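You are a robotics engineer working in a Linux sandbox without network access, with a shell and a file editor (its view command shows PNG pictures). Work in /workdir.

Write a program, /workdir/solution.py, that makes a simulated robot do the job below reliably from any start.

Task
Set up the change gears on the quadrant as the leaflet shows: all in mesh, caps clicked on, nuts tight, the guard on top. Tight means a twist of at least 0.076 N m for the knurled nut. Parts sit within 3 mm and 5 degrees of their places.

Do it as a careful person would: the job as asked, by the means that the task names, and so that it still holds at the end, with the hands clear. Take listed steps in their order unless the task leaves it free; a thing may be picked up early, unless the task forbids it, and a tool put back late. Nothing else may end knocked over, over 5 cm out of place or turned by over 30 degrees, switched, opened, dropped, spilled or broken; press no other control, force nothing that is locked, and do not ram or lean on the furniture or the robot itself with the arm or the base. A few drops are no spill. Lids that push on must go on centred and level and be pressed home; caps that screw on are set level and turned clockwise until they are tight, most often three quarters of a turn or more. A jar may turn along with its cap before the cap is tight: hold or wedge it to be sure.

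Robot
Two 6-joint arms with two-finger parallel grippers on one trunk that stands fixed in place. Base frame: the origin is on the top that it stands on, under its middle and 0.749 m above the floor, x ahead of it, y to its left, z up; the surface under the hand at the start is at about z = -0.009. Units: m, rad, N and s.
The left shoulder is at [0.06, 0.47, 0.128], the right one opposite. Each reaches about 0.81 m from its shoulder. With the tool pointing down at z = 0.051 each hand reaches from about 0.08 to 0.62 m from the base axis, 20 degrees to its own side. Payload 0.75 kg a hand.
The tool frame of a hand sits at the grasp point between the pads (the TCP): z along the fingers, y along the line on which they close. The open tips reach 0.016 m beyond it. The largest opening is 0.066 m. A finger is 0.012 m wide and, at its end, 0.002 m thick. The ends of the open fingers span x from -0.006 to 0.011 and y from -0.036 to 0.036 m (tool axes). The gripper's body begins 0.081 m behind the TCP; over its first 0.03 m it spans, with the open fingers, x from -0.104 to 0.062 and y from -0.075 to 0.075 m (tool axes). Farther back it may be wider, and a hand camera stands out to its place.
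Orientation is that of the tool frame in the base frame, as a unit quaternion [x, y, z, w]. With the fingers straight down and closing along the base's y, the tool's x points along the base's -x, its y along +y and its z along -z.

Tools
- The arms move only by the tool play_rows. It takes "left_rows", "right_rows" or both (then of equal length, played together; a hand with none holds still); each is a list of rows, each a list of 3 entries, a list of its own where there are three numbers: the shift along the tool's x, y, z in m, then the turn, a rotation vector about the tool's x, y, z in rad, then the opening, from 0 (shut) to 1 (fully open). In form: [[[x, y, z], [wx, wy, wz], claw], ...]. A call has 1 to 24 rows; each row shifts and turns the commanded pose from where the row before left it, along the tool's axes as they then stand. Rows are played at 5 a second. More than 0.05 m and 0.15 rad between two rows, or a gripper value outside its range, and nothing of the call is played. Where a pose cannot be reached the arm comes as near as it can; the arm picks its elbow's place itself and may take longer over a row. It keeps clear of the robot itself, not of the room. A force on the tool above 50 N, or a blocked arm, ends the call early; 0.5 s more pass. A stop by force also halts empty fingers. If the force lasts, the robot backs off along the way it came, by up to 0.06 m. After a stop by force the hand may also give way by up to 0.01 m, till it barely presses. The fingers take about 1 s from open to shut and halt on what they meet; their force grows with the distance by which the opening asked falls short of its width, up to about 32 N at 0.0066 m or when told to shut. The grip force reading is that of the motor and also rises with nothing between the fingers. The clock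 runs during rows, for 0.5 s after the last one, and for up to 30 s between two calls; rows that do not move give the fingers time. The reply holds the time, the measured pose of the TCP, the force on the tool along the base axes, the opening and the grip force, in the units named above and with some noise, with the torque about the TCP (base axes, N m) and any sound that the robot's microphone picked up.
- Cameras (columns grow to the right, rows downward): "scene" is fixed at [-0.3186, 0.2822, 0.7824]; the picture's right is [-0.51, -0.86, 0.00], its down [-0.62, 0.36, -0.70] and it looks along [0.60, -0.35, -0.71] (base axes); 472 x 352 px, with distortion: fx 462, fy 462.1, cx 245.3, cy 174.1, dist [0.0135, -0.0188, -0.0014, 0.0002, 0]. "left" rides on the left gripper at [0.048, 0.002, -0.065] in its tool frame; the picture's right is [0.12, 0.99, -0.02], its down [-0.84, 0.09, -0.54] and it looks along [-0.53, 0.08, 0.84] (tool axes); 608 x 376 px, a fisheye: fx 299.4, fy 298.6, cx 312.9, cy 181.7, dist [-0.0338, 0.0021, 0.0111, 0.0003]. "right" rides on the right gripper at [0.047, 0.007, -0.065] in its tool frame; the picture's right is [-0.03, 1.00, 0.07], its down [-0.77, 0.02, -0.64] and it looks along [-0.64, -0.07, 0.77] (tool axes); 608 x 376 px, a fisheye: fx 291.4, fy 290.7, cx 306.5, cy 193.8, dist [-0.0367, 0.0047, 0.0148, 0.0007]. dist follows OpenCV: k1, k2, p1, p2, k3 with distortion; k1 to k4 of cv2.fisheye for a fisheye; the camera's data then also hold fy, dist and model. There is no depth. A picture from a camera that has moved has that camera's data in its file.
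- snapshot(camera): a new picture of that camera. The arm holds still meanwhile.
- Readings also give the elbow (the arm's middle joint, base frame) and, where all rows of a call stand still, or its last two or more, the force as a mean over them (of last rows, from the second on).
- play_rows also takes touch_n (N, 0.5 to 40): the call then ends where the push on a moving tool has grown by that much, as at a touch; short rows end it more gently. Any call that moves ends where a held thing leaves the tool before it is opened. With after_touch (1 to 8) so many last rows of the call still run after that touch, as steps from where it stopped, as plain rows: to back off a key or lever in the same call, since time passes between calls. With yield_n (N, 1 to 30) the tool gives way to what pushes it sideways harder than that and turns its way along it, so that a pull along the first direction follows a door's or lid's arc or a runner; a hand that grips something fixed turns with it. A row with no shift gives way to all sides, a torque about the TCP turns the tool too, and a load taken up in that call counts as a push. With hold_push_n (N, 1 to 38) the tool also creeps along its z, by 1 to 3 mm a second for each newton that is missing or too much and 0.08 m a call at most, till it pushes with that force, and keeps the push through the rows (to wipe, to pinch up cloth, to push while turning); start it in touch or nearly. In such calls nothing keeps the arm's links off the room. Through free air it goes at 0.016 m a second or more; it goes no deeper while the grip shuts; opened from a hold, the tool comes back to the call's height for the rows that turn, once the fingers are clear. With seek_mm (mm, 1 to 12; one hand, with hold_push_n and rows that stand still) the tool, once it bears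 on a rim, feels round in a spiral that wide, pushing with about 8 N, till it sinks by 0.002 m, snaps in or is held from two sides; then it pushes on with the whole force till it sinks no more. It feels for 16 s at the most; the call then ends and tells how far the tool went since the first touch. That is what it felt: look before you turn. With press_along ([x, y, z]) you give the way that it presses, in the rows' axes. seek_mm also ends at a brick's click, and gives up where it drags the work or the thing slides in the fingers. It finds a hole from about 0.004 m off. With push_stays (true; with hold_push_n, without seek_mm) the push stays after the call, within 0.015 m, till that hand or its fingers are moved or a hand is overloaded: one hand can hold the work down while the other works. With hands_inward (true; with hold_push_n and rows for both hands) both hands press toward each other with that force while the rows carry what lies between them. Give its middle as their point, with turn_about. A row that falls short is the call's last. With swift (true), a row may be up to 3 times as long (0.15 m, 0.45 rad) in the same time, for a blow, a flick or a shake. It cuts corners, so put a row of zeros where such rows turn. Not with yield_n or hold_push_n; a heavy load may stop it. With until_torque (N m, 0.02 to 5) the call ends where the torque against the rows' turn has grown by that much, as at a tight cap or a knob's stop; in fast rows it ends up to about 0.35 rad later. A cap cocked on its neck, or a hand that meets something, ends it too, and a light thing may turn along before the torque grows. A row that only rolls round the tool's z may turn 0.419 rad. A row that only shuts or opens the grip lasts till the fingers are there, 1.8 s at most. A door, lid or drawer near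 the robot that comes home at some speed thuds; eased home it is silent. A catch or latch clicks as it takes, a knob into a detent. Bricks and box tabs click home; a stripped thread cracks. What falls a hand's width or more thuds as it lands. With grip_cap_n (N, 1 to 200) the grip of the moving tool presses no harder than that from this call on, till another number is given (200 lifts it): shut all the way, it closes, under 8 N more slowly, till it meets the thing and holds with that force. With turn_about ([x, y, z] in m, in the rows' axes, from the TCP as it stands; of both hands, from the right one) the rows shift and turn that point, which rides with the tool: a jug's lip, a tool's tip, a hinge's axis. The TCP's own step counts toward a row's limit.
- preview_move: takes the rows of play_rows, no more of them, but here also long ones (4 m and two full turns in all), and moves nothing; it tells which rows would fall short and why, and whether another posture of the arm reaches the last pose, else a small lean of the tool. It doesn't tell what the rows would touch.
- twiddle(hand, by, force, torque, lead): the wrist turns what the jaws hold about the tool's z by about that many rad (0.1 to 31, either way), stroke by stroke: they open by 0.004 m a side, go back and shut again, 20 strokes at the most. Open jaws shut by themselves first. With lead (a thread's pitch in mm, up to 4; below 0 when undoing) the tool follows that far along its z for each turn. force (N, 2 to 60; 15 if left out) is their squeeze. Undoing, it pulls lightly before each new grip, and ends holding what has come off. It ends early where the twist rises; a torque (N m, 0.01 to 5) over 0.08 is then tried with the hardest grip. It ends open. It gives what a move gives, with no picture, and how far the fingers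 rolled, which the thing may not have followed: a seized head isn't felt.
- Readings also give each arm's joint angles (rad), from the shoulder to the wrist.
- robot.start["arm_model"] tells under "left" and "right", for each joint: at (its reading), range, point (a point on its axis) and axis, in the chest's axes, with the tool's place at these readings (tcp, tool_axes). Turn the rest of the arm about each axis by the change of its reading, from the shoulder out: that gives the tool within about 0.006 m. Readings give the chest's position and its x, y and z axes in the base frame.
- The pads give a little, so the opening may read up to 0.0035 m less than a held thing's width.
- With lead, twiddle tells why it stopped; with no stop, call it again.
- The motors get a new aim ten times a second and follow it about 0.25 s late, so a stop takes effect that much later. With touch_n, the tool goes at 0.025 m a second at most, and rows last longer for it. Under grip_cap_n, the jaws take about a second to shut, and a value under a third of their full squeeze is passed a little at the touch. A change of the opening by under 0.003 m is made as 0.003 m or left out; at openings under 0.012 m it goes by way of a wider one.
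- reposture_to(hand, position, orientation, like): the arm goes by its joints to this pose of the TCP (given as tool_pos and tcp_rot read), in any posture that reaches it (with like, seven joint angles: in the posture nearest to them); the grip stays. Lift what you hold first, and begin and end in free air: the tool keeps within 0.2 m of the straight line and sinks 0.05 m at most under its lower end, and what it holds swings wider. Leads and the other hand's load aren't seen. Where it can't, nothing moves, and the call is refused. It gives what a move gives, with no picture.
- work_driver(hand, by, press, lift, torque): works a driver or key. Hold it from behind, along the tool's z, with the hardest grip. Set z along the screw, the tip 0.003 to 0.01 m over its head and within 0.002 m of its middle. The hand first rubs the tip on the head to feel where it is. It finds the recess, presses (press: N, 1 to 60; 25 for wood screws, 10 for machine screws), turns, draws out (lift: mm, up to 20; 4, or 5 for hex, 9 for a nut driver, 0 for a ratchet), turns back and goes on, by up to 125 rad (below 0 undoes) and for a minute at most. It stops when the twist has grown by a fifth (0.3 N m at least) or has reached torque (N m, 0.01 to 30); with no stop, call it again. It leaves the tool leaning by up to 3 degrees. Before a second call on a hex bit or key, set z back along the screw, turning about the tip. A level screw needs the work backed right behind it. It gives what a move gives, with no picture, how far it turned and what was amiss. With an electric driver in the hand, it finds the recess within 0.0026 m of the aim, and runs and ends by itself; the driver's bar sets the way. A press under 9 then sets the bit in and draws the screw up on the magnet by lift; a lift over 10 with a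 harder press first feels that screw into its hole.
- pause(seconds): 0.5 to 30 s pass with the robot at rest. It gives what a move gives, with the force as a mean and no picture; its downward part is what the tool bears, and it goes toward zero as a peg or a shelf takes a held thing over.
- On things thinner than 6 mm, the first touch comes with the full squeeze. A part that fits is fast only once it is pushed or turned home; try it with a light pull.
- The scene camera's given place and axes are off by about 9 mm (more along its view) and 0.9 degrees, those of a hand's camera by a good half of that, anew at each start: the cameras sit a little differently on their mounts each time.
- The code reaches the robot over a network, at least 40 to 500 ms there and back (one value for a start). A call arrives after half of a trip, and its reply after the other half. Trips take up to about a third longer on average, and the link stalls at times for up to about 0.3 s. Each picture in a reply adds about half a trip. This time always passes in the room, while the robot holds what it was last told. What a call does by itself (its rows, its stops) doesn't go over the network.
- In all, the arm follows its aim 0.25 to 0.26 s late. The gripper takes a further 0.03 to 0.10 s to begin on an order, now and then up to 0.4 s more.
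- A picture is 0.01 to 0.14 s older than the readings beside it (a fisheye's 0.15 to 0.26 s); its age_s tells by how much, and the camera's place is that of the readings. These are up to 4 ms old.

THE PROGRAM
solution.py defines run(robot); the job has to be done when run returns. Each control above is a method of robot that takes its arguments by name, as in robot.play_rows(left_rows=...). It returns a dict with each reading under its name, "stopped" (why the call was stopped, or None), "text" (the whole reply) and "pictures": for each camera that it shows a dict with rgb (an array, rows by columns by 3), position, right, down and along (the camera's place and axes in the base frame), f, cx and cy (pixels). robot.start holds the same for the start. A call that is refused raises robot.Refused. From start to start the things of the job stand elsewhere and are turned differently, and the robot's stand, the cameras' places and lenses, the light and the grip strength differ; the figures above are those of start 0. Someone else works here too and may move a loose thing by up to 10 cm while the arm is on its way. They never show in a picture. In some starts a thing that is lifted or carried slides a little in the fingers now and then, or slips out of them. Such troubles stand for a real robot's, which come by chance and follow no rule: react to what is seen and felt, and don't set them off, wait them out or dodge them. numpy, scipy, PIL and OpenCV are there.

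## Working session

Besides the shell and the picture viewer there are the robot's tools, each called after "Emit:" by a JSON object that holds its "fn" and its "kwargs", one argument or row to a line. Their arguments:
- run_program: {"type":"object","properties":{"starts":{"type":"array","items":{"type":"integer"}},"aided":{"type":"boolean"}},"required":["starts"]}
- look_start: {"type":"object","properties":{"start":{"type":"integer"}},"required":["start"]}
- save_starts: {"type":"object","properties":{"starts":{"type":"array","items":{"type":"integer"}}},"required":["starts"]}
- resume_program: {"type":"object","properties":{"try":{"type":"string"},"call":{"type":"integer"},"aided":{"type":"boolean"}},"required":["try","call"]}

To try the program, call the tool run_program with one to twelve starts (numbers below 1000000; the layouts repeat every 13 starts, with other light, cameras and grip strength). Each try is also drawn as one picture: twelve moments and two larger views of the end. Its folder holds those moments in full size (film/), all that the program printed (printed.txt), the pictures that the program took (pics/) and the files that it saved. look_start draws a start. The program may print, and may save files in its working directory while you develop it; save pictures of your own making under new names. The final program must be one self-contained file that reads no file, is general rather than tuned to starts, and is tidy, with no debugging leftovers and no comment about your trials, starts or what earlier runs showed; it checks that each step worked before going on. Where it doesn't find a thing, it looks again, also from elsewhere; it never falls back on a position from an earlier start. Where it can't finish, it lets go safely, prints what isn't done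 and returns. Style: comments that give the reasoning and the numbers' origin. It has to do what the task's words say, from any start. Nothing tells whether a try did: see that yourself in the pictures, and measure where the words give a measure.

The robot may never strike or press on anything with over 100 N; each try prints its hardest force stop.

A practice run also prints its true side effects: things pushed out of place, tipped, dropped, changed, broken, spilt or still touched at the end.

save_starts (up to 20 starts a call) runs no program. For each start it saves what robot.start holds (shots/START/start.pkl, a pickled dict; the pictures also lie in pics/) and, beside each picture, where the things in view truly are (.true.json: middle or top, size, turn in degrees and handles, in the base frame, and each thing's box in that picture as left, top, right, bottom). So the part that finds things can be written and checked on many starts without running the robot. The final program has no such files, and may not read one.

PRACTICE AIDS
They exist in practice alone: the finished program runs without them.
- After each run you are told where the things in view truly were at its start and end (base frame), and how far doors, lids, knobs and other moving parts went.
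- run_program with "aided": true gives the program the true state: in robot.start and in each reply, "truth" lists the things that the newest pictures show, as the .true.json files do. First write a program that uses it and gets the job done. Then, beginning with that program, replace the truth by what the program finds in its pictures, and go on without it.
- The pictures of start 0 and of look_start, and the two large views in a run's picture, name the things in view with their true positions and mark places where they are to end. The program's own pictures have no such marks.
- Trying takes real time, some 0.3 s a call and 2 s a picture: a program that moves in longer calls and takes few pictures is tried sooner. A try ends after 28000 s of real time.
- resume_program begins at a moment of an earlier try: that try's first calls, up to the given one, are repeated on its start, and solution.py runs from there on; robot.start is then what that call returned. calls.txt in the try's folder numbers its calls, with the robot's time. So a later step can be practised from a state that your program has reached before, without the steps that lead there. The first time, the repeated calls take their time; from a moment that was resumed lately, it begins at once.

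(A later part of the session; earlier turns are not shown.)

```bash
cd /workdir && cat src/35_parts.py src/50_calibration.py
```

```text
# ------------------------------------------------------------------------------------------------
# The parts, in mm as measured in close pictures. A set may be some percent larger or smaller as a
# whole; that factor is taken from the quadrant. A part's origin is the middle of its underside,
# and its x axis runs through its key or keyway.
# ------------------------------------------------------------------------------------------------

MODULE = 1.5                            # a wheel's diameter is (teeth + 2) times this
WHEEL_HEIGHT = 10
BORE, KEYWAY_WIDTH, KEYWAY_REACH = 14.4, 5.2, 9.45
BARREL, FLANGE_HEIGHT, SLEEVE_HEIGHT = 13.9, 4, 24
KEY_WIDTH, KEY_REACH, KEY_TOP = 4, 9, 21


class Kind(Shape):
    """The shape of a loose part. face holds the edges of its top that show from afar. hold is
    the diameter by which it is gripped, at what height, and how far below that the tips reach."""

    def __init__(self, name, solids, edges, face, hold, teeth=0):
        super().__init__(solids, edges)
        self.name, self.face, self.teeth = name, face, teeth
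        self.width, self.waist, self.bite = np.array(hold) * MM
        rings = [solid for solid in solids if isinstance(solid, Ring)]
        self.height = max(ring.levels[1] for ring in rings)
        self.radius = max(self.width / 2, *(ring.outer for ring in rings))
        self.rough = Shape(rings, [circle(2 * radius / MM, z / MM, spacing=self.radius / MM / 4)
                                   for ring in rings for z in ring.levels
                                   for radius in (ring.inner, ring.outer) if radius])


def keyway():
    side = KEYWAY_WIDTH / 2
    mouth = np.sqrt(BORE ** 2 / 4 - side ** 2)
    corners = [(mouth, -side), (KEYWAY_REACH, -side), (KEYWAY_REACH, side), (mouth, side)]
    return path([(x, y, WHEEL_HEIGHT) for x, y in corners], False, 0.5, 0.3)


def keyed_bore():
    gap = np.arcsin(KEYWAY_WIDTH / BORE)
    return [keyway()] + [circle(BORE, z, span=(gap, 2 * np.pi - gap), spacing=spacing)
                         for z, spacing in ((9.6, 0.7), (0.3, 1.5))]


def toothing(teeth):
    """The outline of a wheel's teeth; one of them is in line with the keyway."""
    pitch = teeth * MODULE / 2
    flank = [(-1.9, 1.35), (0, 0.95), (1.5, 0.3)]    # beyond the pitch circle, half the thickness
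    tooth = [(pitch + out, sense * half, WHEEL_HEIGHT) for sense in (-1, 1)
             for out, half in flank[::-sense]]
    return path(np.vstack([apply(turn(z=2 * np.pi * k / teeth), tooth) for k in range(teeth)]),
                spacing=1.4)


def wheel(colour, teeth):
    pitch = teeth * MODULE
    return Kind(f"{colour} wheel", [Ring(BORE, pitch, 0, WHEEL_HEIGHT, outlined=False)],
                [*keyed_bore(), toothing(teeth)],
                [circle(BORE, WHEEL_HEIGHT), circle(pitch - 0.5, WHEEL_HEIGHT)],
                (pitch + 2 * MODULE, 6.3, 3.7), teeth)


def rounded_rectangle(width, length, radius, z):
    corners = np.array([(1, 1), (-1, 1), (-1, -1), (1, -1)]) * [width / 2 - radius,
                                                                length / 2 - radius]
    edges = []
    for k in range(4):
        out = turn(z=k * np.pi / 2)[:2, 0] * radius
        edges += [circle(2 * radius, z, *corners[k], (k * np.pi / 2, (k + 1) * np.pi / 2), 3),
                  path([(*(corners[i] + out), z) for i in (k - 1, k)], False, 3)]
    return np.vstack(edges)


def key_top():
    corners = [(BARREL / 2, -1), (KEY_REACH, -1), (KEY_REACH, 1), (BARREL / 2, 1)]
    return [(x, y * KEY_WIDTH / 2, KEY_TOP) for x, y in corners]


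def key_edges():
    uprights = [path([(x, y, FLANGE_HEIGHT), (x, y, z)], False) for x, y, z in key_top()[1:3]]
    return np.vstack([path(key_top(), False, 0.5, 0.3), *uprights])


BLACK, RED, GOLD = wheel("black", 24), wheel("red", 30), wheel("gold", 18)
GREEN, SILVER, BLUE = wheel("green", 38), wheel("silver", 20), wheel("blue", 36)
COLLAR = Kind("collar", [Ring(BORE, 24, 0, 9.6)],
              [*keyed_bore(), circle(23.1, 10), circle(24, 9.4, spacing=2), circle(23.8, 0.4)],
              [circle(BORE, 10), circle(24, 10)], (24, 6.3, 3.7))
SLEEVE = Kind("sleeve", [Ring(8.8, BARREL, 0, 23.5), Ring(8.8, 21, 0, 3.2),
                         Block(key_top() + [(x, y, 0) for x, y, _ in key_top()])],
              [circle(*rim, spacing=0.8) for rim in
               [(8.4, 23.3), (9.7, 24), (12.7, 24), (BARREL, 23.3), (20.9, 3.1), (20.3, 0), (9, 0)]],
              [circle(8.6, 23.3), circle(13.4, 23.3)], (BARREL, 15.5, 8.5))
CAP = Kind("cap", [Ring(6.4, 19, 0, 9.5), Ring(0, 16.2, 9.5, 11)],
           [circle(16.2, 11), circle(19, 9.4), circle(19, 0.3), circle(6.4, 0, spacing=0.4)],
           [circle(19.1, 10)], (19, 6.5, 3.7))
NUT = Kind("nut", [Ring(7.5, 26, 11, 20.1), Ring(7.5, 18, 0, 11)],
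           [circle(*rim) for rim in
            [(6.8, 19.8), (8, 20.8), (24.9, 20.7), (26, 11.2), (17.3, 0), (8, 0)]],
           [circle(6.8, 20.3), circle(25.3, 20.3)], (26, 16, 9))

POST_Y, POST_TOP, PIN_TOP = 110, 64, 77
SHEET = rounded_rectangle(72, 242, 12, 2)
GUARD = Kind("guard", [Ring(0, 26, 17, 26.2), Ring(0, 23, 26.2, 28), Ring(0, 10, 3, 17)],
             [circle(26, 26.2), circle(26, 17), SHEET], [circle(26, 26.5)], (26, 21.5, 9))

STOCK = {SLEEVE: 4, BLACK: 1, RED: 1, GOLD: 1, GREEN: 1, SILVER: 1, BLUE: 1, COLLAR: 2, CAP: 2,
         NUT: 2, GUARD: 1}

# The quadrant: its y axis runs along it, from the leadscrew's end to the spindle's, which is on
# the left as one reads its lettering. The studs zigzag by 24 degrees, half a millimetre farther
# apart than the wheels' pitch circles need.
PLATE_WIDTH, PLATE_LENGTH, PLATE_TOP = 104, 256, 14
STUDS = [(-8.5, 62.0), (8.1, 24.75), (-9.1, -14.0), (8.1, -52.65)]
STUD_TOPS = [45, 46, 46, 45]
RIM = rounded_rectangle(PLATE_WIDTH, PLATE_LENGTH, 14, 12.6)
QUADRANT = Shape(
    [Block(list(itertools.product((-50, 50), (-122, 122), (0, 12.6))))]
    + [Ring(0, 13.8, PLATE_TOP, POST_TOP, 0, y) for y in (POST_Y, -POST_Y)]
    + [Ring(0, 8, PLATE_TOP, top, *stud, outlined=False) for stud, top in zip(STUDS, STUD_TOPS)],
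    [RIM] + [circle(13.8, PLATE_TOP, 0, y) for y in (POST_Y, -POST_Y)])


# ------------------------------------------------------------------------------------------------
# Where a hand truly is
# ------------------------------------------------------------------------------------------------

# How large an arm's lasting errors may be: the pose of its foot, the joints' zeros, the sag of
# shoulder and elbow for each metre of lever, and the pose of the hand on the wrist.
ERROR_SPREAD = np.r_[[0.004, 0.004, 0.012], [0.01] * 3, [0.03] * 6, [0.04] * 2, [0.003] * 3,
                     [0.01] * 3]
# The play changes from move to move: one figure for each joint, then a step of the hand for
# whatever the joints don't explain.
PLAY_SPREAD = np.r_[0.003, 0.003, 0.004, 0.006, 0.006, 0.012, [0.0005] * 3, [0.002] * 3]


class Calibration:
    """Turns an arm's joint readings into the true pose of its hand in the bench frame."""

    def __init__(self, side, start):
        self.side = side
        self.errors = np.zeros(len(ERROR_SPREAD))
        given = Picture(start["pictures"][side]).pose
        self.mount = inv(forward(side, read_joints(side, start))) @ given
        self.wood_hue = None

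    def ends(self, errors):
        """The poses that come before and after the nominal arm."""
        foot = shift(*shoulder(self.side))
        return nudged(foot, errors[:6]) @ inv(foot), nudged(np.eye(4), errors[14:])

    @staticmethod
    def bend(q, errors):
        """By how much the joints truly differ from their readings."""
        outer = FOREARM * np.sin(q[1] + q[2])
        whole = outer + UPPER_ARM * np.sin(q[1] + CRANK)
        return errors[6:12] + [0, errors[12] * whole, errors[13] * outer, 0, 0, 0]

    def hand(self, q, play, errors=None):
        errors = self.errors if errors is None else errors
        foot, wrist = self.ends(errors)
        pose = foot @ forward(self.side, q + self.bend(q, errors) + play[:6]) @ wrist
        return nudged(pose, play[6:])

    def joints(self, hand, play):
        """The readings at which the hand has this pose."""
        foot, wrist = self.ends(self.errors)
        q = inverse(self.side, inv(foot) @ nudged(hand, -play[6:]) @ inv(wrist)) - play[:6]
        return q - self.bend(q - self.bend(q, self.errors), self.errors)

    def find_mount(self, pictures, gap):
        """The camera's pose on the hand is given only to some millimetres. Fits it to the dark
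        fingers, which stand out alone in the mean of many pictures."""
        view = copy.copy(pictures[0])
        light = np.log(blur(np.mean([p.rgb.mean(2) for p in pictures], 0), 0.6) + 40)
        hand, given = Thing(Shape([], [fingers(gap).edges]), np.eye(4)), self.mount
        stiffness = np.diag(np.repeat([0.005, 0.005], 3) ** -2.0)
        for reach in (40, 30, 30, 20, 12, 8, 5, 3, 2, 2):
            view.pose = self.mount
            points, normals = hand.outline(view)
            offsets = np.arange(-reach - 1, reach + 1.1, 0.25)
            pixels = view.project(points)
            rise = np.diff(sample(light, pixels[:, None] + normals[:, None] * offsets[:, None],
                                  cv2.INTER_CUBIC))
            edges = pixels + normals * (offsets[smooth_rows(rise).argmax(1)] + 0.125)[:, None]
            for _ in range(4):
                misses = ((view.project(points) - edges) * normals).sum(1, keepdims=True)
                rows = -normals[:, None] @ view.flow(points) @ motion_of(points - view.eye)
                matrix, vector = robust_sums(misses, rows, reach / 5)
                vector += stiffness @ step_between(given, view.pose)
                view.pose = nudged(view.pose, -np.linalg.solve(matrix + stiffness, vector))
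            self.mount = view.pose


class Shot(Picture):
    """A picture with the arm's readings, from which its pose is worked out."""

    def __init__(self, data, calibration, q, gap, play):
        super().__init__(data)
        self.calibration, self.q = calibration, q
        self.hand = Thing(fingers(gap), None)
        self.set_play(play)

    def set_play(self, play):
        self.play = play
        self.hand.pose = self.calibration.hand(self.q, play)
        self.pose = self.hand.pose @ self.calibration.mount

    def play_rows(self):
        known = self.calibration
        return jacobian(lambda play: known.hand(self.q, play) @ known.mount, self.play)

    def error_rows(self):
        known = self.calibration
        return jacobian(lambda e: known.hand(self.q, self.play, e) @ known.mount, known.errors)

    def grain(self):
        return Grain.of(self, self.calibration.wood_hue)

    def locate(self, bench, fixed, others):
        """Corrects the play by the bench's grain and by the edges of a fixed thing."""
        chain, expected = self.play_rows(), self.play
        stiffness = np.diag(PLAY_SPREAD ** -2)
        for reach, tolerances in [(14, [4, 2, 1, 0.5]), (3, [0.5, 0.3]), (2, [0.25, 0.25])]:
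            if reach > 2:
                grain = self.grain()
                here, there, trust = grain.match(grain.marks(200), bench, reach)
                pixels = self.project(here)
            edges = reach < 4 and Edges(self, fixed, [self.hand, *others], reach)
            for tolerance in tolerances:
                points, rows = bench_motion(self, pixels)
                misses = (trust @ (points - there[:, :2])[..., None])[..., 0]
                matrix, vector = robust_sums(misses, trust @ rows, tolerance * MM)
                if edges:
                    more = edges.sums(-motion_of(edges.points() - self.eye), 2 * tolerance)
                    matrix, vector = matrix + more[0], vector + more[1]
                matrix = chain.T @ matrix @ chain + stiffness
                vector = chain.T @ vector + stiffness @ (self.play - expected)
                self.set_play(self.play - np.linalg.solve(matrix, vector))


def tie_points(shots, reach, partners):
    """Marks of the grain that pairs of shots share: the shots' numbers, the pixels, the trust."""
    grains = [shot.grain() for shot in shots]
    marks = [grain.marks(120) for grain in grains]
    ties = []
    for i, grain in enumerate(grains):
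        overlap = [0 if other is grain else sum(other.around(m, 0) is not None for m in marks[i][::3])
                   for other in grains]
        for j in np.argsort(overlap)[::-1][:partners]:
            here, there, trust = grain.match(marks[i], grains[j], reach)
            if j != i and len(here) >= 4:
                ties.append((i, j, shots[i].project(here), shots[j].project(there), trust))
    return ties


def adjust(shots, ties, tolerances):
    """Bundle adjustment: finds the arms' errors and each shot's play with which the shots agree
    about the tie points. Gives the median of what disagreement is left."""
    arms = list(dict.fromkeys(shot.calibration for shot in shots))
    first_play = len(arms) * len(ERROR_SPREAD)
    spread = np.r_[np.tile(ERROR_SPREAD, len(arms)), np.tile(PLAY_SPREAD, len(shots))]
    error_rows = [np.kron([arm is shot.calibration for arm in arms], shot.error_rows())
                  for shot in shots]
    chain = np.hstack([np.vstack(error_rows), block_diag(*[shot.play_rows() for shot in shots])])
    for tolerance in tolerances:
        matrix, vector, left = np.zeros((6 * len(shots),) * 2), np.zeros(6 * len(shots)), []
        for i, j, pixels_i, pixels_j, trust in ties:
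            points_i, rows_i = bench_motion(shots[i], pixels_i)
            points_j, rows_j = bench_motion(shots[j], pixels_j)
            misses, rows = points_i - points_j, np.dstack([rows_i, -rows_j])
            # Misses count as angles; else the best fit would shrink the whole scene.
            rows[..., [2, 8]] -= misses[..., None] / (shots[i].eye[2] + shots[j].eye[2])
            sums = robust_sums((trust @ misses[..., None])[..., 0], trust @ rows, tolerance)
            index = np.r_[6 * i:6 * i + 6, 6 * j:6 * j + 6]
            matrix[np.ix_(index, index)] += sums[0]
            vector[index] += sums[1]
            left += list(norm(misses, axis=1))
        state = np.concatenate([arm.errors for arm in arms] + [shot.play for shot in shots])
        state -= np.linalg.solve(chain.T @ matrix @ chain + np.diag(spread ** -2),
                                 chain.T @ vector + state / spread ** 2)
        for arm, errors in zip(arms, state[:first_play].reshape(len(arms), -1)):
            arm.errors = errors
        for shot, play in zip(shots, state[first_play:].reshape(len(shots), -1)):
            shot.set_play(play)
    return np.median(left)


def map_bench(shots, gap):
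    """Calibrates the arms from their survey shots, places these and gives the map of the grain."""
    for arm in {shot.calibration for shot in shots}:
        own = [shot for shot in shots if shot.calibration is arm]
        arm.errors = np.zeros(len(ERROR_SPREAD))
        arm.find_mount(own, gap)
        for shot in own:
            shot.set_play(shot.play)
        clear = own[0].mask_without([own[0].hand])
        arm.wood_hue = np.median([hue_of(shot)[clear > 0][::50] for shot in own], (0, 1))
        for shot in own:
            shot.clear = clear
    for reach, partners, tolerances in [(45, 8, [10, 10, 5, 5, 2, 2, 1, 1]),
                                        (14, 8, [3, 2, 1, 1, 0.5, 0.5]),
                                        (4, 14, [0.6, 0.4, 0.3, 0.3])]:
        left = adjust(shots, tie_points(shots, reach, partners), np.array(tolerances) * MM)
    if left > 0.8 * MM:
        raise Trouble(f"the survey's pictures disagree about the bench by {left / MM:.1f} mm")
    return Grain.merged(shot.grain() for shot in shots)
```

```bash
cd /workdir && cat src/60_finding.py
```

```text
# ------------------------------------------------------------------------------------------------
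# Finding things. Colours change with the light and the metal parts mirror the room, so things are
# known by their edges.
# ------------------------------------------------------------------------------------------------

SEEN = 0.22     # parts fit with a clarity of 0.29 to 0.8; print and bare wood with up to 0.17
TOOTH_BLUR = 1.3 * MM   # makes a plain rim of teeth that are 4.7 mm apart


def freedom(aside=5 * MM, up=0.0, tilt=0.0, yaw=0.0, size=0.0):
    """How far a fit may be expected to change a pose, and the size."""
    return np.array([aside, aside, up, tilt, tilt, yaw, size]) + 1e-7


def fit(thing, shots, spread, reaches=(4, 2, 1.5), others=()):
    """Moves a thing till its edges lie on those in the shots; gives how clearly they do."""
    start, size = thing.pose, thing.size
    for reach in reaches:
        views = [Edges(shot, thing, [shot.hand, *others], reach) for shot in shots]
        for tolerance in (reach / 2, reach / 3, reach / 3):
            # Neighbouring edge points share their errors, so they tell ten times less than it seems.
            matrix = np.diag((spread / 10) ** -2)
            vector = matrix @ np.r_[step_between(start, thing.pose), thing.size - size]
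            for edges in views:
                levers = edges.points() - thing.pose[:3, 3]
                sums = edges.sums(np.dstack([motion_of(levers), levers / thing.size]), tolerance)
                matrix, vector = matrix + sums[0], vector + sums[1]
            step = -np.linalg.solve(matrix, vector)
            thing.pose, thing.size = nudged(thing.pose, step[:6]), thing.size + step[6]
    agreement = np.concatenate([edges.agreement() for edges in views] + [np.zeros(10)])
    return agreement.mean()


def shifts(reach, axes=np.eye(3)[:2], step=0.5 * MM):
    """A grid of shifts along some axes."""
    row = np.arange(-reach, reach + step / 2, step)
    return np.array(list(itertools.product(row, repeat=len(axes)))) @ axes


def seek(thing, shots, steps, turns=(0.0,), others=()):
    """Moves a thing by that of the steps, and turns it about its axis by that of the turns, with
    which its edges show best."""
    start, scores = thing.pose, np.zeros((len(turns), len(steps)))
    for row, angle in zip(scores, turns):
        thing.pose, count = start @ turn(z=angle), 10
        for shot in shots:
            points, normals = thing.outline(shot, [shot.hand, *others])
            if len(points):
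                pixels = shot.project(points)[:, None] + steps @ shot.flow(points).transpose(0, 2, 1)
                row += np.einsum("nkd,nd->k", sample(shot.edges, pixels), doubled(normals))
                count += len(points)
        row /= count
    best_turn, best_step = np.unravel_index(scores.argmax(), scores.shape)
    thing.pose = shift(*steps[best_step]) @ start @ turn(z=turns[best_turn])
    return scores.max()


def yaw_freedom(kind):
    """Only teeth and the guard's sheet tell a fit how a part is turned."""
    return 0.05 * bool(kind.teeth or kind is GUARD)


def tooth_turns(kind):
    """Turns that cover one pitch of a wheel's teeth."""
    return np.arange(-3, 3) / 6 * 2 * np.pi / kind.teeth if kind.teeth else [0.0]


class EdgeMap:
    """The edges that many shots agree on at one height over the bench, on the cells of the map."""

    def __init__(self, shots, z, smoothing, area=MAP_AREA):
        self.low, high = to_cells(area)
        total = np.zeros((*(high - self.low), 2), np.float32)
        weights = np.full(total.shape[:2], 0.1, np.float32)
        for shot in shots:
            if abs(shot.eye[:2] - np.clip(shot.eye[:2], *area)).max() > 1.3 * (shot.eye[2] - z):
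                continue
            low, pixels, weight = ground_grid(shot, z, area)
            weight *= sample(shot.clear, pixels, cv2.INTER_NEAREST)
            edges = edge_field(sample(shot.rgb, pixels), smoothing / CELL, 3)
            (i, j), (rows, columns) = low - self.low, weight.shape
            total[i:i + rows, j:j + columns] += edges * weight[..., None]
            weights[i:i + rows, j:j + columns] += weight
        self.image = total / weights[..., None]

    def scan(self, edges, size, yaw=0.0, coarse=1):
        """How well edges fit at each place (every coarse-th cell), up to 1."""
        image = cv2.resize(self.image, None, fx=1 / coarse, fy=1 / coarse,
                           interpolation=cv2.INTER_AREA)
        cells = to_cells(apply(turn(z=yaw), edges[:, :3])[:, :2] * size / coarse)
        normals = apply(turn(z=yaw + np.pi / 2), edges[:, 3:])[:, 1::-1]
        half = abs(cells).max()
        stencil = np.zeros((2 * half + 1, 2 * half + 1, 2), np.float32)
        np.add.at(stencil, tuple(cells.T + half), doubled(normals) / len(edges))
        return blur(sum(cv2.filter2D(image[..., k], -1, stencil[..., k],
                                     borderType=cv2.BORDER_CONSTANT) for k in (0, 1)), 0.6)

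    def peaks(self, scores, count, coarse=1):
        """The places of the best scores, 16 mm apart at least, each with its score."""
        for _ in range(count):
            _, best, _, spot = cv2.minMaxLoc(scores)
            cv2.circle(scores, spot, 20 // coarse, 0, -1)
            yield best, (self.low + (np.array(spot[::-1]) + 0.5) * coarse - 0.5) * CELL


def facing(thing, shots, count):
    """The nearest shots that show a thing's top, from no flatter than 56 degrees off upright."""
    top = thing.point([0, 0, thing.shape.height])
    shown = [shot for shot in shots if sample(shot.clear, shot.project(top)[None, None]).all()
             and shot.eye[2] - top[2] > np.cos(56 * DEG) * norm(shot.eye - top)]
    return sorted(shown, key=lambda shot: norm(shot.eye - top))[:count]


ROUND = np.arange(360) * DEG


def spun(thing, spots):
    """Where spots of a thing come to lie for each degree that it turns about its axis."""
    flat = np.exp(1j * ROUND)[:, None] * (spots[:, 0] + 1j * spots[:, 1])
    return thing.point(np.dstack([flat.real, flat.imag, np.broadcast_to(spots[:, 2], flat.shape)]))


def contrast_round(thing, shots, edges, inside, others, measure):
    """For each degree that a thing turns, the mean measure of the contrast across some edges of
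    it, from their side that faces the points inside to the other. The contrast is a logarithm
    each for red, green, blue and the brightest of these."""
    points, ahead, inside = (spun(thing, spots) for spots in
                             (edges[:, :3], edges[:, :3] + 1e-5 * edges[:, 3:], inside))
    total, weights = np.zeros(360), np.full(360, 1e-3)
    for shot in shots:
        pixels = shot.project(points)
        across = (shot.project(ahead) - pixels)[..., ::-1] * [-1, 1]
        across *= np.sign(((pixels - shot.project(inside)) * across).sum(2, keepdims=True))
        across *= 1.2 / (norm(across, axis=2, keepdims=True) + 1e-12)
        light = np.log(np.float32(np.dstack([shot.rgb, shot.rgb.max(2)])) + 20)
        contrast = sample(light, pixels + across) - sample(light, pixels - across)
        weight = shot.in_lens(pixels, 2) * (0.1 / norm(shot.eye - thing.pose[:3, 3])) ** 2
        for other in {shot.hand, *others} - {thing}:
            weight *= ~other.hides(shot.eye, points.reshape(-1, 3)).reshape(weight.shape)
        total += (weight * measure(contrast)).sum(1)
        weights += weight.sum(1)
    return total / (weights + 0.2 * weights.max())


def keyway_signs(part, shots, others):
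    """A keyway shows by its three walls and by the break in the edge of the bore."""
    def strength(edges):
        return contrast_round(part, shots, edges, edges[:, :3] * [0, 0, 1], others,
                              lambda contrast: np.tanh(norm(contrast[..., :3], axis=2) / 0.5))

    signs = strength(keyway()) - 0.5 * strength(circle(BORE, WHEEL_HEIGHT, span=(-0.2, 0.2)))
    if part.shape is BLACK:
        # Black on black hardly shows, but the wheel's white number lies a quarter turn on.
        signs += strength(np.vstack([circle(diameter, WHEEL_HEIGHT, span=(-112 * DEG, -68 * DEG))
                                     for diameter in range(19, 31)]))
    return signs


def key_signs(sleeve, shots, others):
    """A sleeve's key is black: darker than what is round it."""
    edges = key_edges()
    core = edges[:, :3] * [0, 0, 1] + [(KEY_REACH - 1.2) * MM, 0, 0]
    barrel = Thing(Shape([Ring(0, BARREL + 0.3, 0, SLEEVE_HEIGHT)], [edges]), sleeve.pose, sleeve.size)
    return contrast_round(sleeve, shots, edges, core, [barrel, *others],
                          lambda contrast: np.tanh(contrast[..., 3] / 0.3))


def sheet_signs(guard, shots, others):
    """The guard's sheet is clear, but it tints what lies under it yellow."""
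    return contrast_round(guard, shots, SHEET, SHEET[:, :3] * [0, 0, 1], others,
                          lambda contrast: np.tanh((contrast[..., 2] - contrast[..., 1]) / 0.05))


def find_turn(part, shots, others=(), doubt=np.inf):
    """Turns a part's model till its key, keyway or sheet is where the shots show it; doubt is how
    far off it may be. Gives by how much that direction stands out from all others."""
    if part.shape in (CAP, NUT):
        return np.inf
    signs = {SLEEVE: key_signs, GUARD: sheet_signs}.get(part.shape, keyway_signs)(part, shots, others)
    signs -= 0.1 * np.minimum(1, (wrap(ROUND) / doubt) ** 2)
    if part.shape is GUARD:
        signs[90:270] = signs.min()     # its two ends are alike
    signs = gaussian_filter1d(signs, 0.7 if part.shape is GUARD else 2, mode="wrap")
    best = signs.argmax()
    pitch = 2 * np.pi / (part.shape.teeth or 360)
    part.pose = part.pose @ turn(z=round(ROUND[best] / pitch) * pitch)
    return signs[best] - np.roll(signs, -best)[30:-30].max()


def find_quadrant(shots):
    edges = EdgeMap(shots, RIM[0, 2], 1.3 * MM)
    (_, place), yaw, size = max(
        ((next(edges.peaks(edges.scan(RIM, size, yaw, 4), 1, 4)), yaw, size)
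         for yaw in np.arange(-60, 61, 3) * DEG for size in (0.95, 1.0, 1.05)),
        key=lambda found: found[0][0])
    quadrant = Thing(QUADRANT, shift(*place) @ turn(z=yaw), size)
    near = sorted(shots, key=lambda shot: norm(shot.eye[:2] - place))[:16]
    if fit(quadrant, near, freedom(yaw=0.1, size=0.03), (10, 6, 3, 2, 1.5)) < 0.5:
        raise Trouble("the quadrant isn't to be seen")
    return quadrant


def find_leaflet(shots):
    """Points all over the leaflet, which leans on a stand behind the work. The shots show only
    its lower part, so a plane is fitted to features that pairs of them share there."""
    ahead = np.array([0.6, 0.0, 0.05])
    shots = [shot for shot in shots if shot.eye[0] > 0.2 and shot.in_lens(shot.project(ahead))]
    features = [(shot, *cv2.SIFT_create(800).detectAndCompute(shot.rgb, shot.clear)) for shot in shots]
    points = []
    for (one, spots, looks), (other, other_spots, other_looks) in itertools.combinations(features, 2):
        for best, second in cv2.BFMatcher().knnMatch(looks, other_looks, k=2):
            if best.distance < 0.7 * second.distance:
                ray = one.rays(np.array(spots[best.queryIdx].pt))
                other_ray = other.rays(np.array(other_spots[best.trainIdx].pt))
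                across = np.cross(ray, other_ray)
                if norm(across) > 0.2:
                    depth, _, gap = np.linalg.solve(np.c_[ray, other_ray, across], other.eye - one.eye)
                    points += [one.eye + depth * ray] * int(abs(gap) < 1.5 * MM)
    points = np.array([p for p in points if 0.45 < p[0] < 0.8 and p[2] > 0.03])
    for tolerance in (0.03, 0.01, 0.003):
        if len(points) < 50:
            raise Trouble("the leaflet isn't to be seen")
        terms = np.c_[points[:, 1:], np.ones(len(points))]
        plane = np.linalg.lstsq(terms, points[:, 0], rcond=None)[0]
        points = points[abs(terms @ plane - points[:, 0]) < tolerance]
    right, left = np.percentile(points[:, 1], (1, 99)) + [-0.04, 0.04]
    return np.array([(plane @ (y, z, 1), y, z) for y in np.linspace(right, left, 20)
                     for z in np.arange(0, 0.32, 0.02)])


def overlap(one, other):
    return norm(one.pose[:2, 3] - other.pose[:2, 3]) < 0.8 * (one.shape.radius + other.shape.radius)


def find_parts(shots, stock, size, odds, area=MAP_AREA):
    """The parts of a stock that stand on the bench within an area. Each kind's top face proposes
    places, its whole shape is fitted there, and the best fits count. odds tells, from 0 to 1,
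    whether a part can stand there."""
    edge_maps, found = {}, []
    for kind, count in stock.items():
        z = kind.face[0][0, 2]
        if z not in edge_maps:
            smoothing = TOOTH_BLUR if z == WHEEL_HEIGHT * MM else 0.7 * MM
            edge_maps[z] = EdgeMap(shots, z * size, smoothing, area)
        scores = np.min([edge_maps[z].scan(edges, size) for edges in kind.face], 0)
        for score, place in edge_maps[z].peaks(scores, count + 14):
            part = Thing(kind, shift(*place), size)
            near = facing(part, shots, 5)
            if score > 0.15 and near and odds(part):
                seek(part, near, shifts((3 if kind.teeth else 1) * MM), tooth_turns(kind))
                if kind is GUARD:
                    part.pose = shift(*place)
                    find_turn(part, near)
                clarity = fit(part, near, freedom(yaw=yaw_freedom(kind)), (1.5, 1.5))
                found.append((clarity * odds(part), part))
    parts = []
    for clarity, part in sorted(found, key=lambda pair: -pair[0]):
        if (clarity > SEEN and sum(other.shape is part.shape for other in parts) < stock[part.shape]
                and not any(overlap(part, other) for other in parts)):
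            find_turn(part, facing(part, shots, 6))
            parts.append(part)
            part.clarity = clarity #DEV
    return parts
```

```bash
cd /workdir && cat src/70_arm.py src/85_plans.py
```

```text
# ------------------------------------------------------------------------------------------------
# Moving an arm
# ------------------------------------------------------------------------------------------------

FULL_GAP = 0.066
FAST, GENTLE, SLOW = 0.03, 0.015, 0.004     # m a row; a row lasts 0.2 s
TURN_LEVER = 0.24                           # a turn counts as a shift at this radius
# The joints' ranges, less room for the motors to lead them; an elbow that is straighter than this
# follows its aim poorly.
JOINT_LOW = np.array([-2.9, -1.7, 0.5, -1.0, 0.35, -2.85])
JOINT_HIGH = np.array([2.9, 1.17, 3.0, 1.0, 2.15, 2.85])
# A joint that turns back sticks for up to 20 mm of the hand's aim. So where it matters, the joints
# always arrive in one sense: that in which they run as the hand comes down, after this run-up.
RUN_UP = np.array([4, 9, 9, 0, -18, 0]) / 1000
ARRIVAL = np.sign(RUN_UP)
BIAS_LIMIT = np.repeat([12 * MM, 2 * DEG], 3)


def lag(q, sense):
    """By how much the joints come to rest off their aims after running in this sense (1 or -1
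    each): they sag and they stick, the shoulder the more the farther out the hand is."""
    lever = UPPER_ARM * np.sin(q[1] + CRANK) + FOREARM * np.sin(q[1] + q[2])
    sag = np.array([0, 41 * lever - 5, 5.5, 0, 3.4, 0])
    friction = np.array([2.6, 23 * lever + 2, 7, 3, 3.7, 3])
    return (sag - sense * friction) / 1000


class Arm:
    """One arm. q are its joints' readings and aim is what its motors were last told."""

    def __init__(self, robot, side):
        self.robot, self.side = robot, side
        self.calibration = Calibration(side, robot.start)
        self.play = np.zeros(len(PLAY_SPREAD))
        self.heard = ""
        self.note(robot.start)
        # At the start the hand is told to point straight down and has sagged at the shoulder.
        sagged = np.clip(self.q[[1, 2, 4]].sum() - np.pi, 0, 0.03)
        self.aim = inverse(side, shift(*forward(side, self.q - sagged * np.array(
            [0, 0.65, 0.1, 0, 0.25, 0]))[:3, 3]) @ DOWN)
        self.bias = np.zeros(6)
        self.opening = FULL_GAP
        self.load = self.grip = None    # the part in the hand, and its pose in the tool frame

    def note(self, reply):
        self.q = read_joints(self.side, reply)
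        self.gap = reply[self.side + "_finger_gap"]
        self.push = reply[self.side + "_wrist_force"][2]
        self.heard += str(reply.get("heard", ""))
        self.reply = reply

    @property
    def pose(self):
        return self.calibration.hand(self.q, self.play)

    def joints(self, pose):
        return self.calibration.joints(pose, self.play)

    def reaches(self, pose):
        q = self.joints(pose)
        return bool(np.all((JOINT_LOW < q) & (q < JOINT_HIGH)))

    def rows(self, aims, start):
        poses = [forward(self.side, q) for q in (start, *aims)]
        steps = [inv(old) @ new for old, new in zip(poses, poses[1:])]
        return {self.side + "_rows": [[step[:3, 3].tolist(), rotvec(step).tolist(),
                                       float(np.clip(self.opening / FULL_GAP, 0, 1))]
                                      for step in steps]}

    def run(self, aims, **options):
        """Tells the motors these aims, one a row."""
        for first in range(0, len(aims), 24):
            some = aims[first:first + 24]
            try:
                self.note(self.robot.play_rows(**self.rows(some, self.aim), **options))
            except self.robot.Refused as refusal:
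                raise Trouble(f"the robot refused a move: {refusal}") from refusal
            if self.reply["stopped"] or "out of reach" in self.reply["text"]:
                self.aim, self.bias = self.q, np.zeros(6)   # the robot goes on from where it stands
                raise Trouble(self.reply["stopped"] or f"a pose is out of the {self.side} reach")
            self.aim = some[-1]

    def way(self, start, end, shares):
        """Joint angles at these shares of a way that swings round the shoulder, and along which
        the hand's height and its distance from the shoulder change evenly."""
        ends = [forward(self.side, q)[:3, 3] - shoulder(self.side) for q in (start, end)]
        first, last = np.array([(bearing(place), norm(place[:2]), place[2]) for place in ends])
        aims = []
        for share in shares:
            pose = forward(self.side, start + share * (end - start))
            angle, out, up = first + share * (last - first)
            pose[:3, 3] = shoulder(self.side) + [out * np.cos(angle), out * np.sin(angle), up]
            aims.append(inverse(self.side, pose))
        return aims

    def length(self, start, end):
        poses = [forward(self.side, q) for q in self.way(start, end, np.linspace(0, 1, 7))]
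        steps = np.array([step_between(old, new) for old, new in zip(poses, poses[1:])])
        return 6 * (norm(steps.reshape(-1, 2, 3), axis=2) * [1, TURN_LEVER]).max()

    def glide(self, start, end, stride, **options):
        """Leads the aim from start to end, speeding up and slowing down over two rows, and lets
        the arm come to rest. Jerks would shift the play in its joints."""
        ramp = [0.25, 0.65] if stride > SLOW else []
        speeds = ramp + [1] * max(1, int(self.length(start, end) / stride + 1 - 2 * sum(ramp)))
        speeds += ramp[::-1] + [0]
        lead_in = np.linspace(self.aim, start, int(self.length(self.aim, start) / GENTLE + 1.9))
        self.run([*lead_in[1:], *self.way(start, end, np.cumsum(speeds) / sum(speeds))], **options)

    def aim_for(self, q, sense):
        return inverse(self.side, nudged(forward(self.side, q - lag(q, sense)), self.bias))

    def drive(self, goal, stride):
        """Moves the joints. Each aim first takes up its joint's friction, so all start together."""
        sense = np.clip((goal - self.q) / 0.004, -1, 1)
        self.glide(self.aim_for(self.q, sense), self.aim_for(goal, sense), stride)

    def move(self, pose, stride=FAST):
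        """Moves the hand to a pose of the bench frame, or as near as what it touches lets it."""
        self.drive(self.joints(pose), stride)

    def lower(self, pose, **options):
        """Goes on down to a pose from where the hand has settled."""
        self.glide(self.aim, self.aim_for(self.joints(pose), ARRIVAL), SLOW, **options)

    def learn(self, pose, share=0.7):
        """Makes up in the next moves for what the hand, in free air, has ended off this pose.
        Turns under a degree are left: the robot follows such small ones only by jumps."""
        miss = step_between(self.pose, pose)
        miss[3:] *= norm(miss[3:]) > 1 * DEG
        self.bias = np.clip(self.bias + share * miss, -BIAS_LIMIT, BIAS_LIMIT)
        return miss

    def fly(self, pose, stride=FAST):
        self.move(pose, stride)
        self.learn(pose)

    def settle(self, pose, aside=0.5 * MM, up=1.2 * MM, tries=6):
        """Comes down to a pose in free air, and again while the hand ends off it. Up to 2 mm of a
        miss are chance, so less and less is made up for."""
        bias, goal, misses = self.bias, self.joints(pose), [0.0]
        for count in range(tries):
            if count or np.any((goal - self.q) * ARRIVAL < abs(RUN_UP) / 4):
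                self.drive(goal - RUN_UP, SLOW)
            self.lower(pose)
            misses.append(norm(step_between(self.pose, pose)[:3]))
            sure = misses[-1] > (4 if count else 1.5) * MM
            miss = self.learn(pose, 0.8 if sure else 1 / (2 + count / 2))
            say('  settle',count,miss*1000) #DEV
            if norm(miss[:2]) < aside * (1 + count / 5) and abs(miss[2]) < up and not miss[3:].any():
                break
            if min(misses[-2:]) > 5 * MM:
                self.bias = bias
                raise Trouble(f"the {self.side} hand stays {misses[-1] / MM:.0f} mm off its aim")

    def follow(self, poses, **options):
        """Leads the settled hand through poses, one a row."""
        self.run([self.aim_for(self.joints(pose), ARRIVAL) for pose in poses], **options)

    def stir(self, pose, axis, radius, swing):
        """Leads the hand twice round a pose, and rocks it about the z axis of another pose, so that
        a part that bears on a rim drops in as it passes its place. The wrist does the circling,
        as it sticks least."""
        poses, wrist = [], shift(z=-WRIST_TO_TCP)
        for row in range(1, 23):
            strength, phase = min(1, row / 8, max(0, 21 - row) / 4), row * np.pi / 3.5
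            lean = turn(*strength * radius / WRIST_TO_TCP * np.array([np.cos(phase), np.sin(phase)]))
            poses.append(swung(pose, axis, strength * swing * np.sin(0.45 * phase))
                         @ wrist @ lean @ inv(wrist))
        self.follow(poses)

    def roll_to(self, angle):
        """Rolls the wrist alone, which may go 0.419 rad a row."""
        angles = np.linspace(self.aim[5], angle, int(abs(angle - self.aim[5]) / 0.4) + 2)
        self.run([np.r_[self.aim[:5], a] for a in (*angles[1:], angle)])

    def has_room(self, poses):
        """Whether the robot would let the hand pass through these poses, clear of its own body."""
        stations = [self.aim] + [self.aim_for(self.joints(pose), ARRIVAL) for pose in poses]
        legs = list(zip(stations, stations[1:]))
        lengths = np.array([self.length(*leg) for leg in legs])
        counts = 1 + lengths // max(FAST, lengths.sum() / (24 - len(legs)))
        aims = [aim for leg, count in zip(legs, counts)
                for aim in self.way(*leg, np.arange(1, count + 1) / count)]
        try:
            return "short" not in self.robot.preview_move(**self.rows(aims, self.aim))["text"]
        except self.robot.Refused:
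            return False

    def set_fingers(self, opening, **options):
        self.opening = opening
        self.run([self.aim] * 3, **options)

    def shoot(self):
        data = self.robot.snapshot(camera=self.side)["pictures"][self.side]
        return Shot(data, self.calibration, self.q, self.gap, self.play)


# ------------------------------------------------------------------------------------------------
# Choosing a hand and a grip
# ------------------------------------------------------------------------------------------------

FINGER_ROOM = 4 * MM                        # between a part and each open finger
LEANS = np.array([0, 12, -12, 24, -24]) * DEG
HEADROOM = 0.12                             # the hand must be able to rise to this height
RELAY_COST = 4                              # costs count in units of a hand that leans 12 degrees

# hand is the hand's pose in the part's frame, and seat the pose in which the part is to be left.
Plan = collections.namedtuple("Plan", "cost arm hand seat")


def hold_of(kind, hand):
    """The width by which a hand at this pose takes a part, and at what height of the part."""
    if abs(hand[2, 1]) > 0.7:
        return kind.height, kind.height / 2                 # by its ends
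    if kind is SLEEVE and hand[2, 2] > 0.3:
        return 2 * kind.radius, FLANGE_HEIGHT / 2 * MM      # from its underside, by the flange
    return kind.width, kind.waist


def width_in(part, hand):
    return hold_of(part.shape, hand)[0] * part.size


def opening_for(part, hand=DOWN):
    return min(FULL_GAP, width_in(part, hand) + 2 * FINGER_ROOM)


def hands_round(part, lean):
    """Poses of a hand that holds a part, all round it. On a wheel each pad faces a gap, so that
    it bears on two teeth; a nut is held on the wrist's axis, about which it will be turned."""
    kind = part.shape
    count = kind.teeth or 36
    # A leaning fingertip's corner dips by half the tip's width.
    hand = (shift(z=kind.waist * part.size + 4 * MM * abs(lean)) @ DOWN @ turn(y=lean)
            @ shift(x=0 if kind is NUT else -PAD_X, z=kind.bite - TIP_Z))
    return [turn(z=(k + 0.5) * 2 * np.pi / count - np.pi / 2) @ hand for k in range(count)]


def stance_cost(arm, pose, balls, columns):
    """How awkward a pose is for a hand, by its room and by how stretched or rolled the arm is."""
    if not (arm.reaches(pose) and arm.reaches(raised(pose, max(0, HEADROOM - pose[2, 3])))):
        return np.inf
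    q = arm.joints(pose)
    room = np.maximum(*gaps_between(pose, balls, columns)).min(initial=1) / MM
    return (0.2 * max(0, 8 - room) + 2 * max(0, 2.5 - room) + 8 * max(0, 1.1 - q[2])
            + 0.2 * q[5] ** 2)


def plans_for(arms, columns, part, seat, ways, leans=LEANS):
    """All ways to take a part to a seat in one go, the best first. The part may end there turned
    by any multiple of a whole turn divided by ways; with 0, by any angle."""
    plans = []
    for arm, lean in itertools.product(arms, leans):
        hands, balls = hands_round(part, lean), hand_balls(arm, opening_for(part))
        take, put = (np.array([stance_cost(arm, pose @ hand, balls, columns) for hand in hands])
                     for pose in (part.pose, seat))
        count = len(hands)
        for i, hand in enumerate(hands):
            j = min(range(i, i + count, count // (ways or count)), key=lambda j: put[j % count])
            cost = take[i] + put[j % count] + (lean / LEANS[1]) ** 2
            if part.shape is SLEEVE:
                # The key had better not meet a pad, and it is best seen on the camera's side.
                cost += 6 if abs(hand[0, 1]) > 0.6 else (hand[0, 0] < 0) + abs(hand[0, 1])
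            if part.shape is GUARD:
                # Pads that close along the sheet keep its ends level, and the camera sees both.
                cost += abs(hand[0, 1])
            if cost < np.inf:
                plans.append(Plan(cost, arm, hand, seat @ turn(z=(j - i) * 2 * np.pi / count)))
    return sorted(plans, key=lambda plan: plan.cost)


def leaning_hand(point, heading, lean):
    """The pose of a hand whose pads close level, with their tips 3 mm beyond a point."""
    return upright_hand(*point, heading) @ turn(y=lean) @ shift(x=-PAD_X, z=3 * MM - TIP_Z)


def righting_plans(arm, columns, part, places):
    """Ways to take a fallen part to the roomiest of some places and to turn it toward upright. The
    hand can lean 40 degrees either way, so a part that is upside down only gets onto its side. One
    that lies hemmed in may have to be taken by its ends, which only gets it into the open."""
    def cost_of(pose, balls):
        return 2 * stance_cost(arm, pose, balls, columns) + ((np.pi - tilt_of(pose)) / 0.35) ** 2

    def clears_bench(pose):
        return np.all(apply(pose, usual[:, :3])[:, 2] > 1.45 * usual[:, 3])

    usual, leans, plans = hand_balls(arm, opening_for(part)), np.arange(-50, 51, 5) * DEG, []
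    spot = min(itertools.product(np.c_[places, np.full(len(places), 7 * MM)], ROUND[::30]),
               key=lambda spot: sum(cost_of(leaning_hand(*spot, lean), usual) for lean in (-0.7, 0.7)))
    puts = [(cost_of(pose, usual), pose) for pose in (leaning_hand(*spot, lean) for lean in leans)]
    for heading, lean in itertools.product(bearing(part.pose[:, 2]) + ROUND[::30], leans[::2]):
        hand = inv(part.pose) @ leaning_hand(middle_of(part), heading, lean)
        waist = part.point([0, 0, hold_of(part.shape, hand)[1]])
        waist[2] = max(waist[2], heights_of(part).min() + 7 * MM)
        pose = leaning_hand(waist, heading, lean)
        if 0.1 < abs(hand[2, 1]) < 0.9 or not clears_bench(pose):
            continue
        hand = inv(part.pose) @ pose
        opened, shut = (hand_balls(arm, gap(part, hand)) for gap in (opening_for, width_in))
        # Where the part lies against something, a finger may have to wedge it off.
        take, aside = min((cost_of(pose @ shift(y=y * MM), opened) + abs(y), y * MM)
                          for y in range(-6, 7, 3))
        take += 12 * max(0, -np.maximum(*gaps_between(pose, shut, columns)).min(initial=1) / MM - 1)
        for put, there in puts:
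            left = Thing(part.shape, there @ inv(hand), part.size)
            seat = raised(left.pose, -heights_of(left).min())
            # The camera sees better where it is on the upper side.
            cost = take + put + tilt_of(seat) / (3 * DEG) + 2 * (lean < -0.2)
            if cost < np.inf and clears_bench(seat @ hand):
                plans.append(Plan(cost, arm, hand @ shift(y=aside), seat))
    return plans
```

```bash
cd /workdir && grep -n 'failures' src/*.py; for f in src/*.py; do grep -v '#DEV' $f | awk -v f=$f 'length>100 {print f": "$0}'; done; ls src/00* 2>/dev/null; head -c 600 src/10_geometry.py | head -3; python -c "import pyflakes" ; python -c "import pycodestyle"
```

```text
src/90_handling.py:20:        self.failures = 0       # of the step in hand
src/95_job.py:248:        for self.failures in range(10):
src/30_shapes.py: GRAZE = 0.15 * MM  # a line of sight may cut this deep into a solid, so that none hides its own edges
src/35_parts.py:                [(8.4, 23.3), (9.7, 24), (12.7, 24), (BARREL, 23.3), (20.9, 3.1), (20.3, 0), (9, 0)]],
src/50_calibration.py:         overlap = [0 if other is grain else sum(other.around(m, 0) is not None for m in marks[i][::3])
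src/60_finding.py:             # Neighbouring edge points share their errors, so they tell ten times less than it seems.
src/60_finding.py:                 pixels = shot.project(points)[:, None] + steps @ shot.flow(points).transpose(0, 2, 1)
src/60_finding.py:     barrel = Thing(Shape([Ring(0, BARREL + 0.3, 0, SLEEVE_HEIGHT)], [edges]), sleeve.pose, sleeve.size)
src/60_finding.py:     signs = {SLEEVE: key_signs, GUARD: sheet_signs}.get(part.shape, keyway_signs)(part, shots, others)
src/60_finding.py:     features = [(shot, *cv2.SIFT_create(800).detectAndCompute(shot.rgb, shot.clear)) for shot in shots]
src/60_finding.py:     for (one, spots, looks), (other, other_spots, other_looks) in itertools.combinations(features, 2):
src/60_finding.py:                     depth, _, gap = np.linalg.solve(np.c_[ray, other_ray, across], other.eye - one.eye)
src/62_fallen.py:             one.pose, one.shape = raised(one.pose, resting * (flat - heights_of(one).min())), kind.rough
src/70_arm.py:             if norm(miss[:2]) < aside * (1 + count / 5) and abs(miss[2]) < up and not miss[3:].any():
src/70_arm.py:             lean = turn(*strength * radius / WRIST_TO_TCP * np.array([np.cos(phase), np.sin(phase)]))
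src/80_workshop.py: OWN_COLUMNS = ([(0, 0, 0.035, 1), (0, 0, 0.058, 0.09)] + [(0.06, y, 0.085, 0.2) for y in (-0.47, 0.47)]
src/80_workshop.py:               for x in np.linspace(-1.2 - 0.36 * up, 10 + 0.2 * up, 5) for out in (0, 2 + 0.44 * up)]
src/80_workshop.py:         rings += [np.array([x, y, 3, 13]) * MM for x in (-24, 0, 24) for y in np.linspace(-109, 109, 15)]
src/85_plans.py:                key=lambda spot: sum(cost_of(leaning_hand(*spot, lean), usual) for lean in (-0.7, 0.7)))
src/90_handling.py:                 plans.append(Plan(cost + 0.7 * (arm is not self.busy), arm, inv(part.pose) @ pose, None))
src/90_handling.py:             onward = plans_for(self.arms, columns, Thing(part.shape, spot, part.size), seat, 0, leans)
src/92_retrieving.py:         if beyond > 20 and max(self.wood_round(spot[:2], radius) for radius in (2 * MM, 45 * MM)) < 0.7:
src/92_retrieving.py:                 self.search(kind, self.look_round(place), np.clip(place + [[-0.17], [0.17]], *MAP_AREA))
src/92_retrieving.py:             fallen = [part for part in self.parts_of(kind) if not stands(part) and kind is not GUARD]
src/95_job.py: # Over its seat stand a cap that hasn't clicked, and a nut on the thread's start (six turns of 1 mm).
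src/95_job.py:         print("The gears are set up, with the caps clicked on, the nuts tight and the guard on top.")
import collections
import contextlib
import copyTraceback (most recent call last):
  File "<string>", line 1, in <module>
    import pyflakes
ModuleNotFoundError: No module named 'pyflakes'
Traceback (most recent call last):
  File "<string>", line 1, in <module>
    import pycodestyle
ModuleNotFoundError: No module named 'pycodestyle'
```

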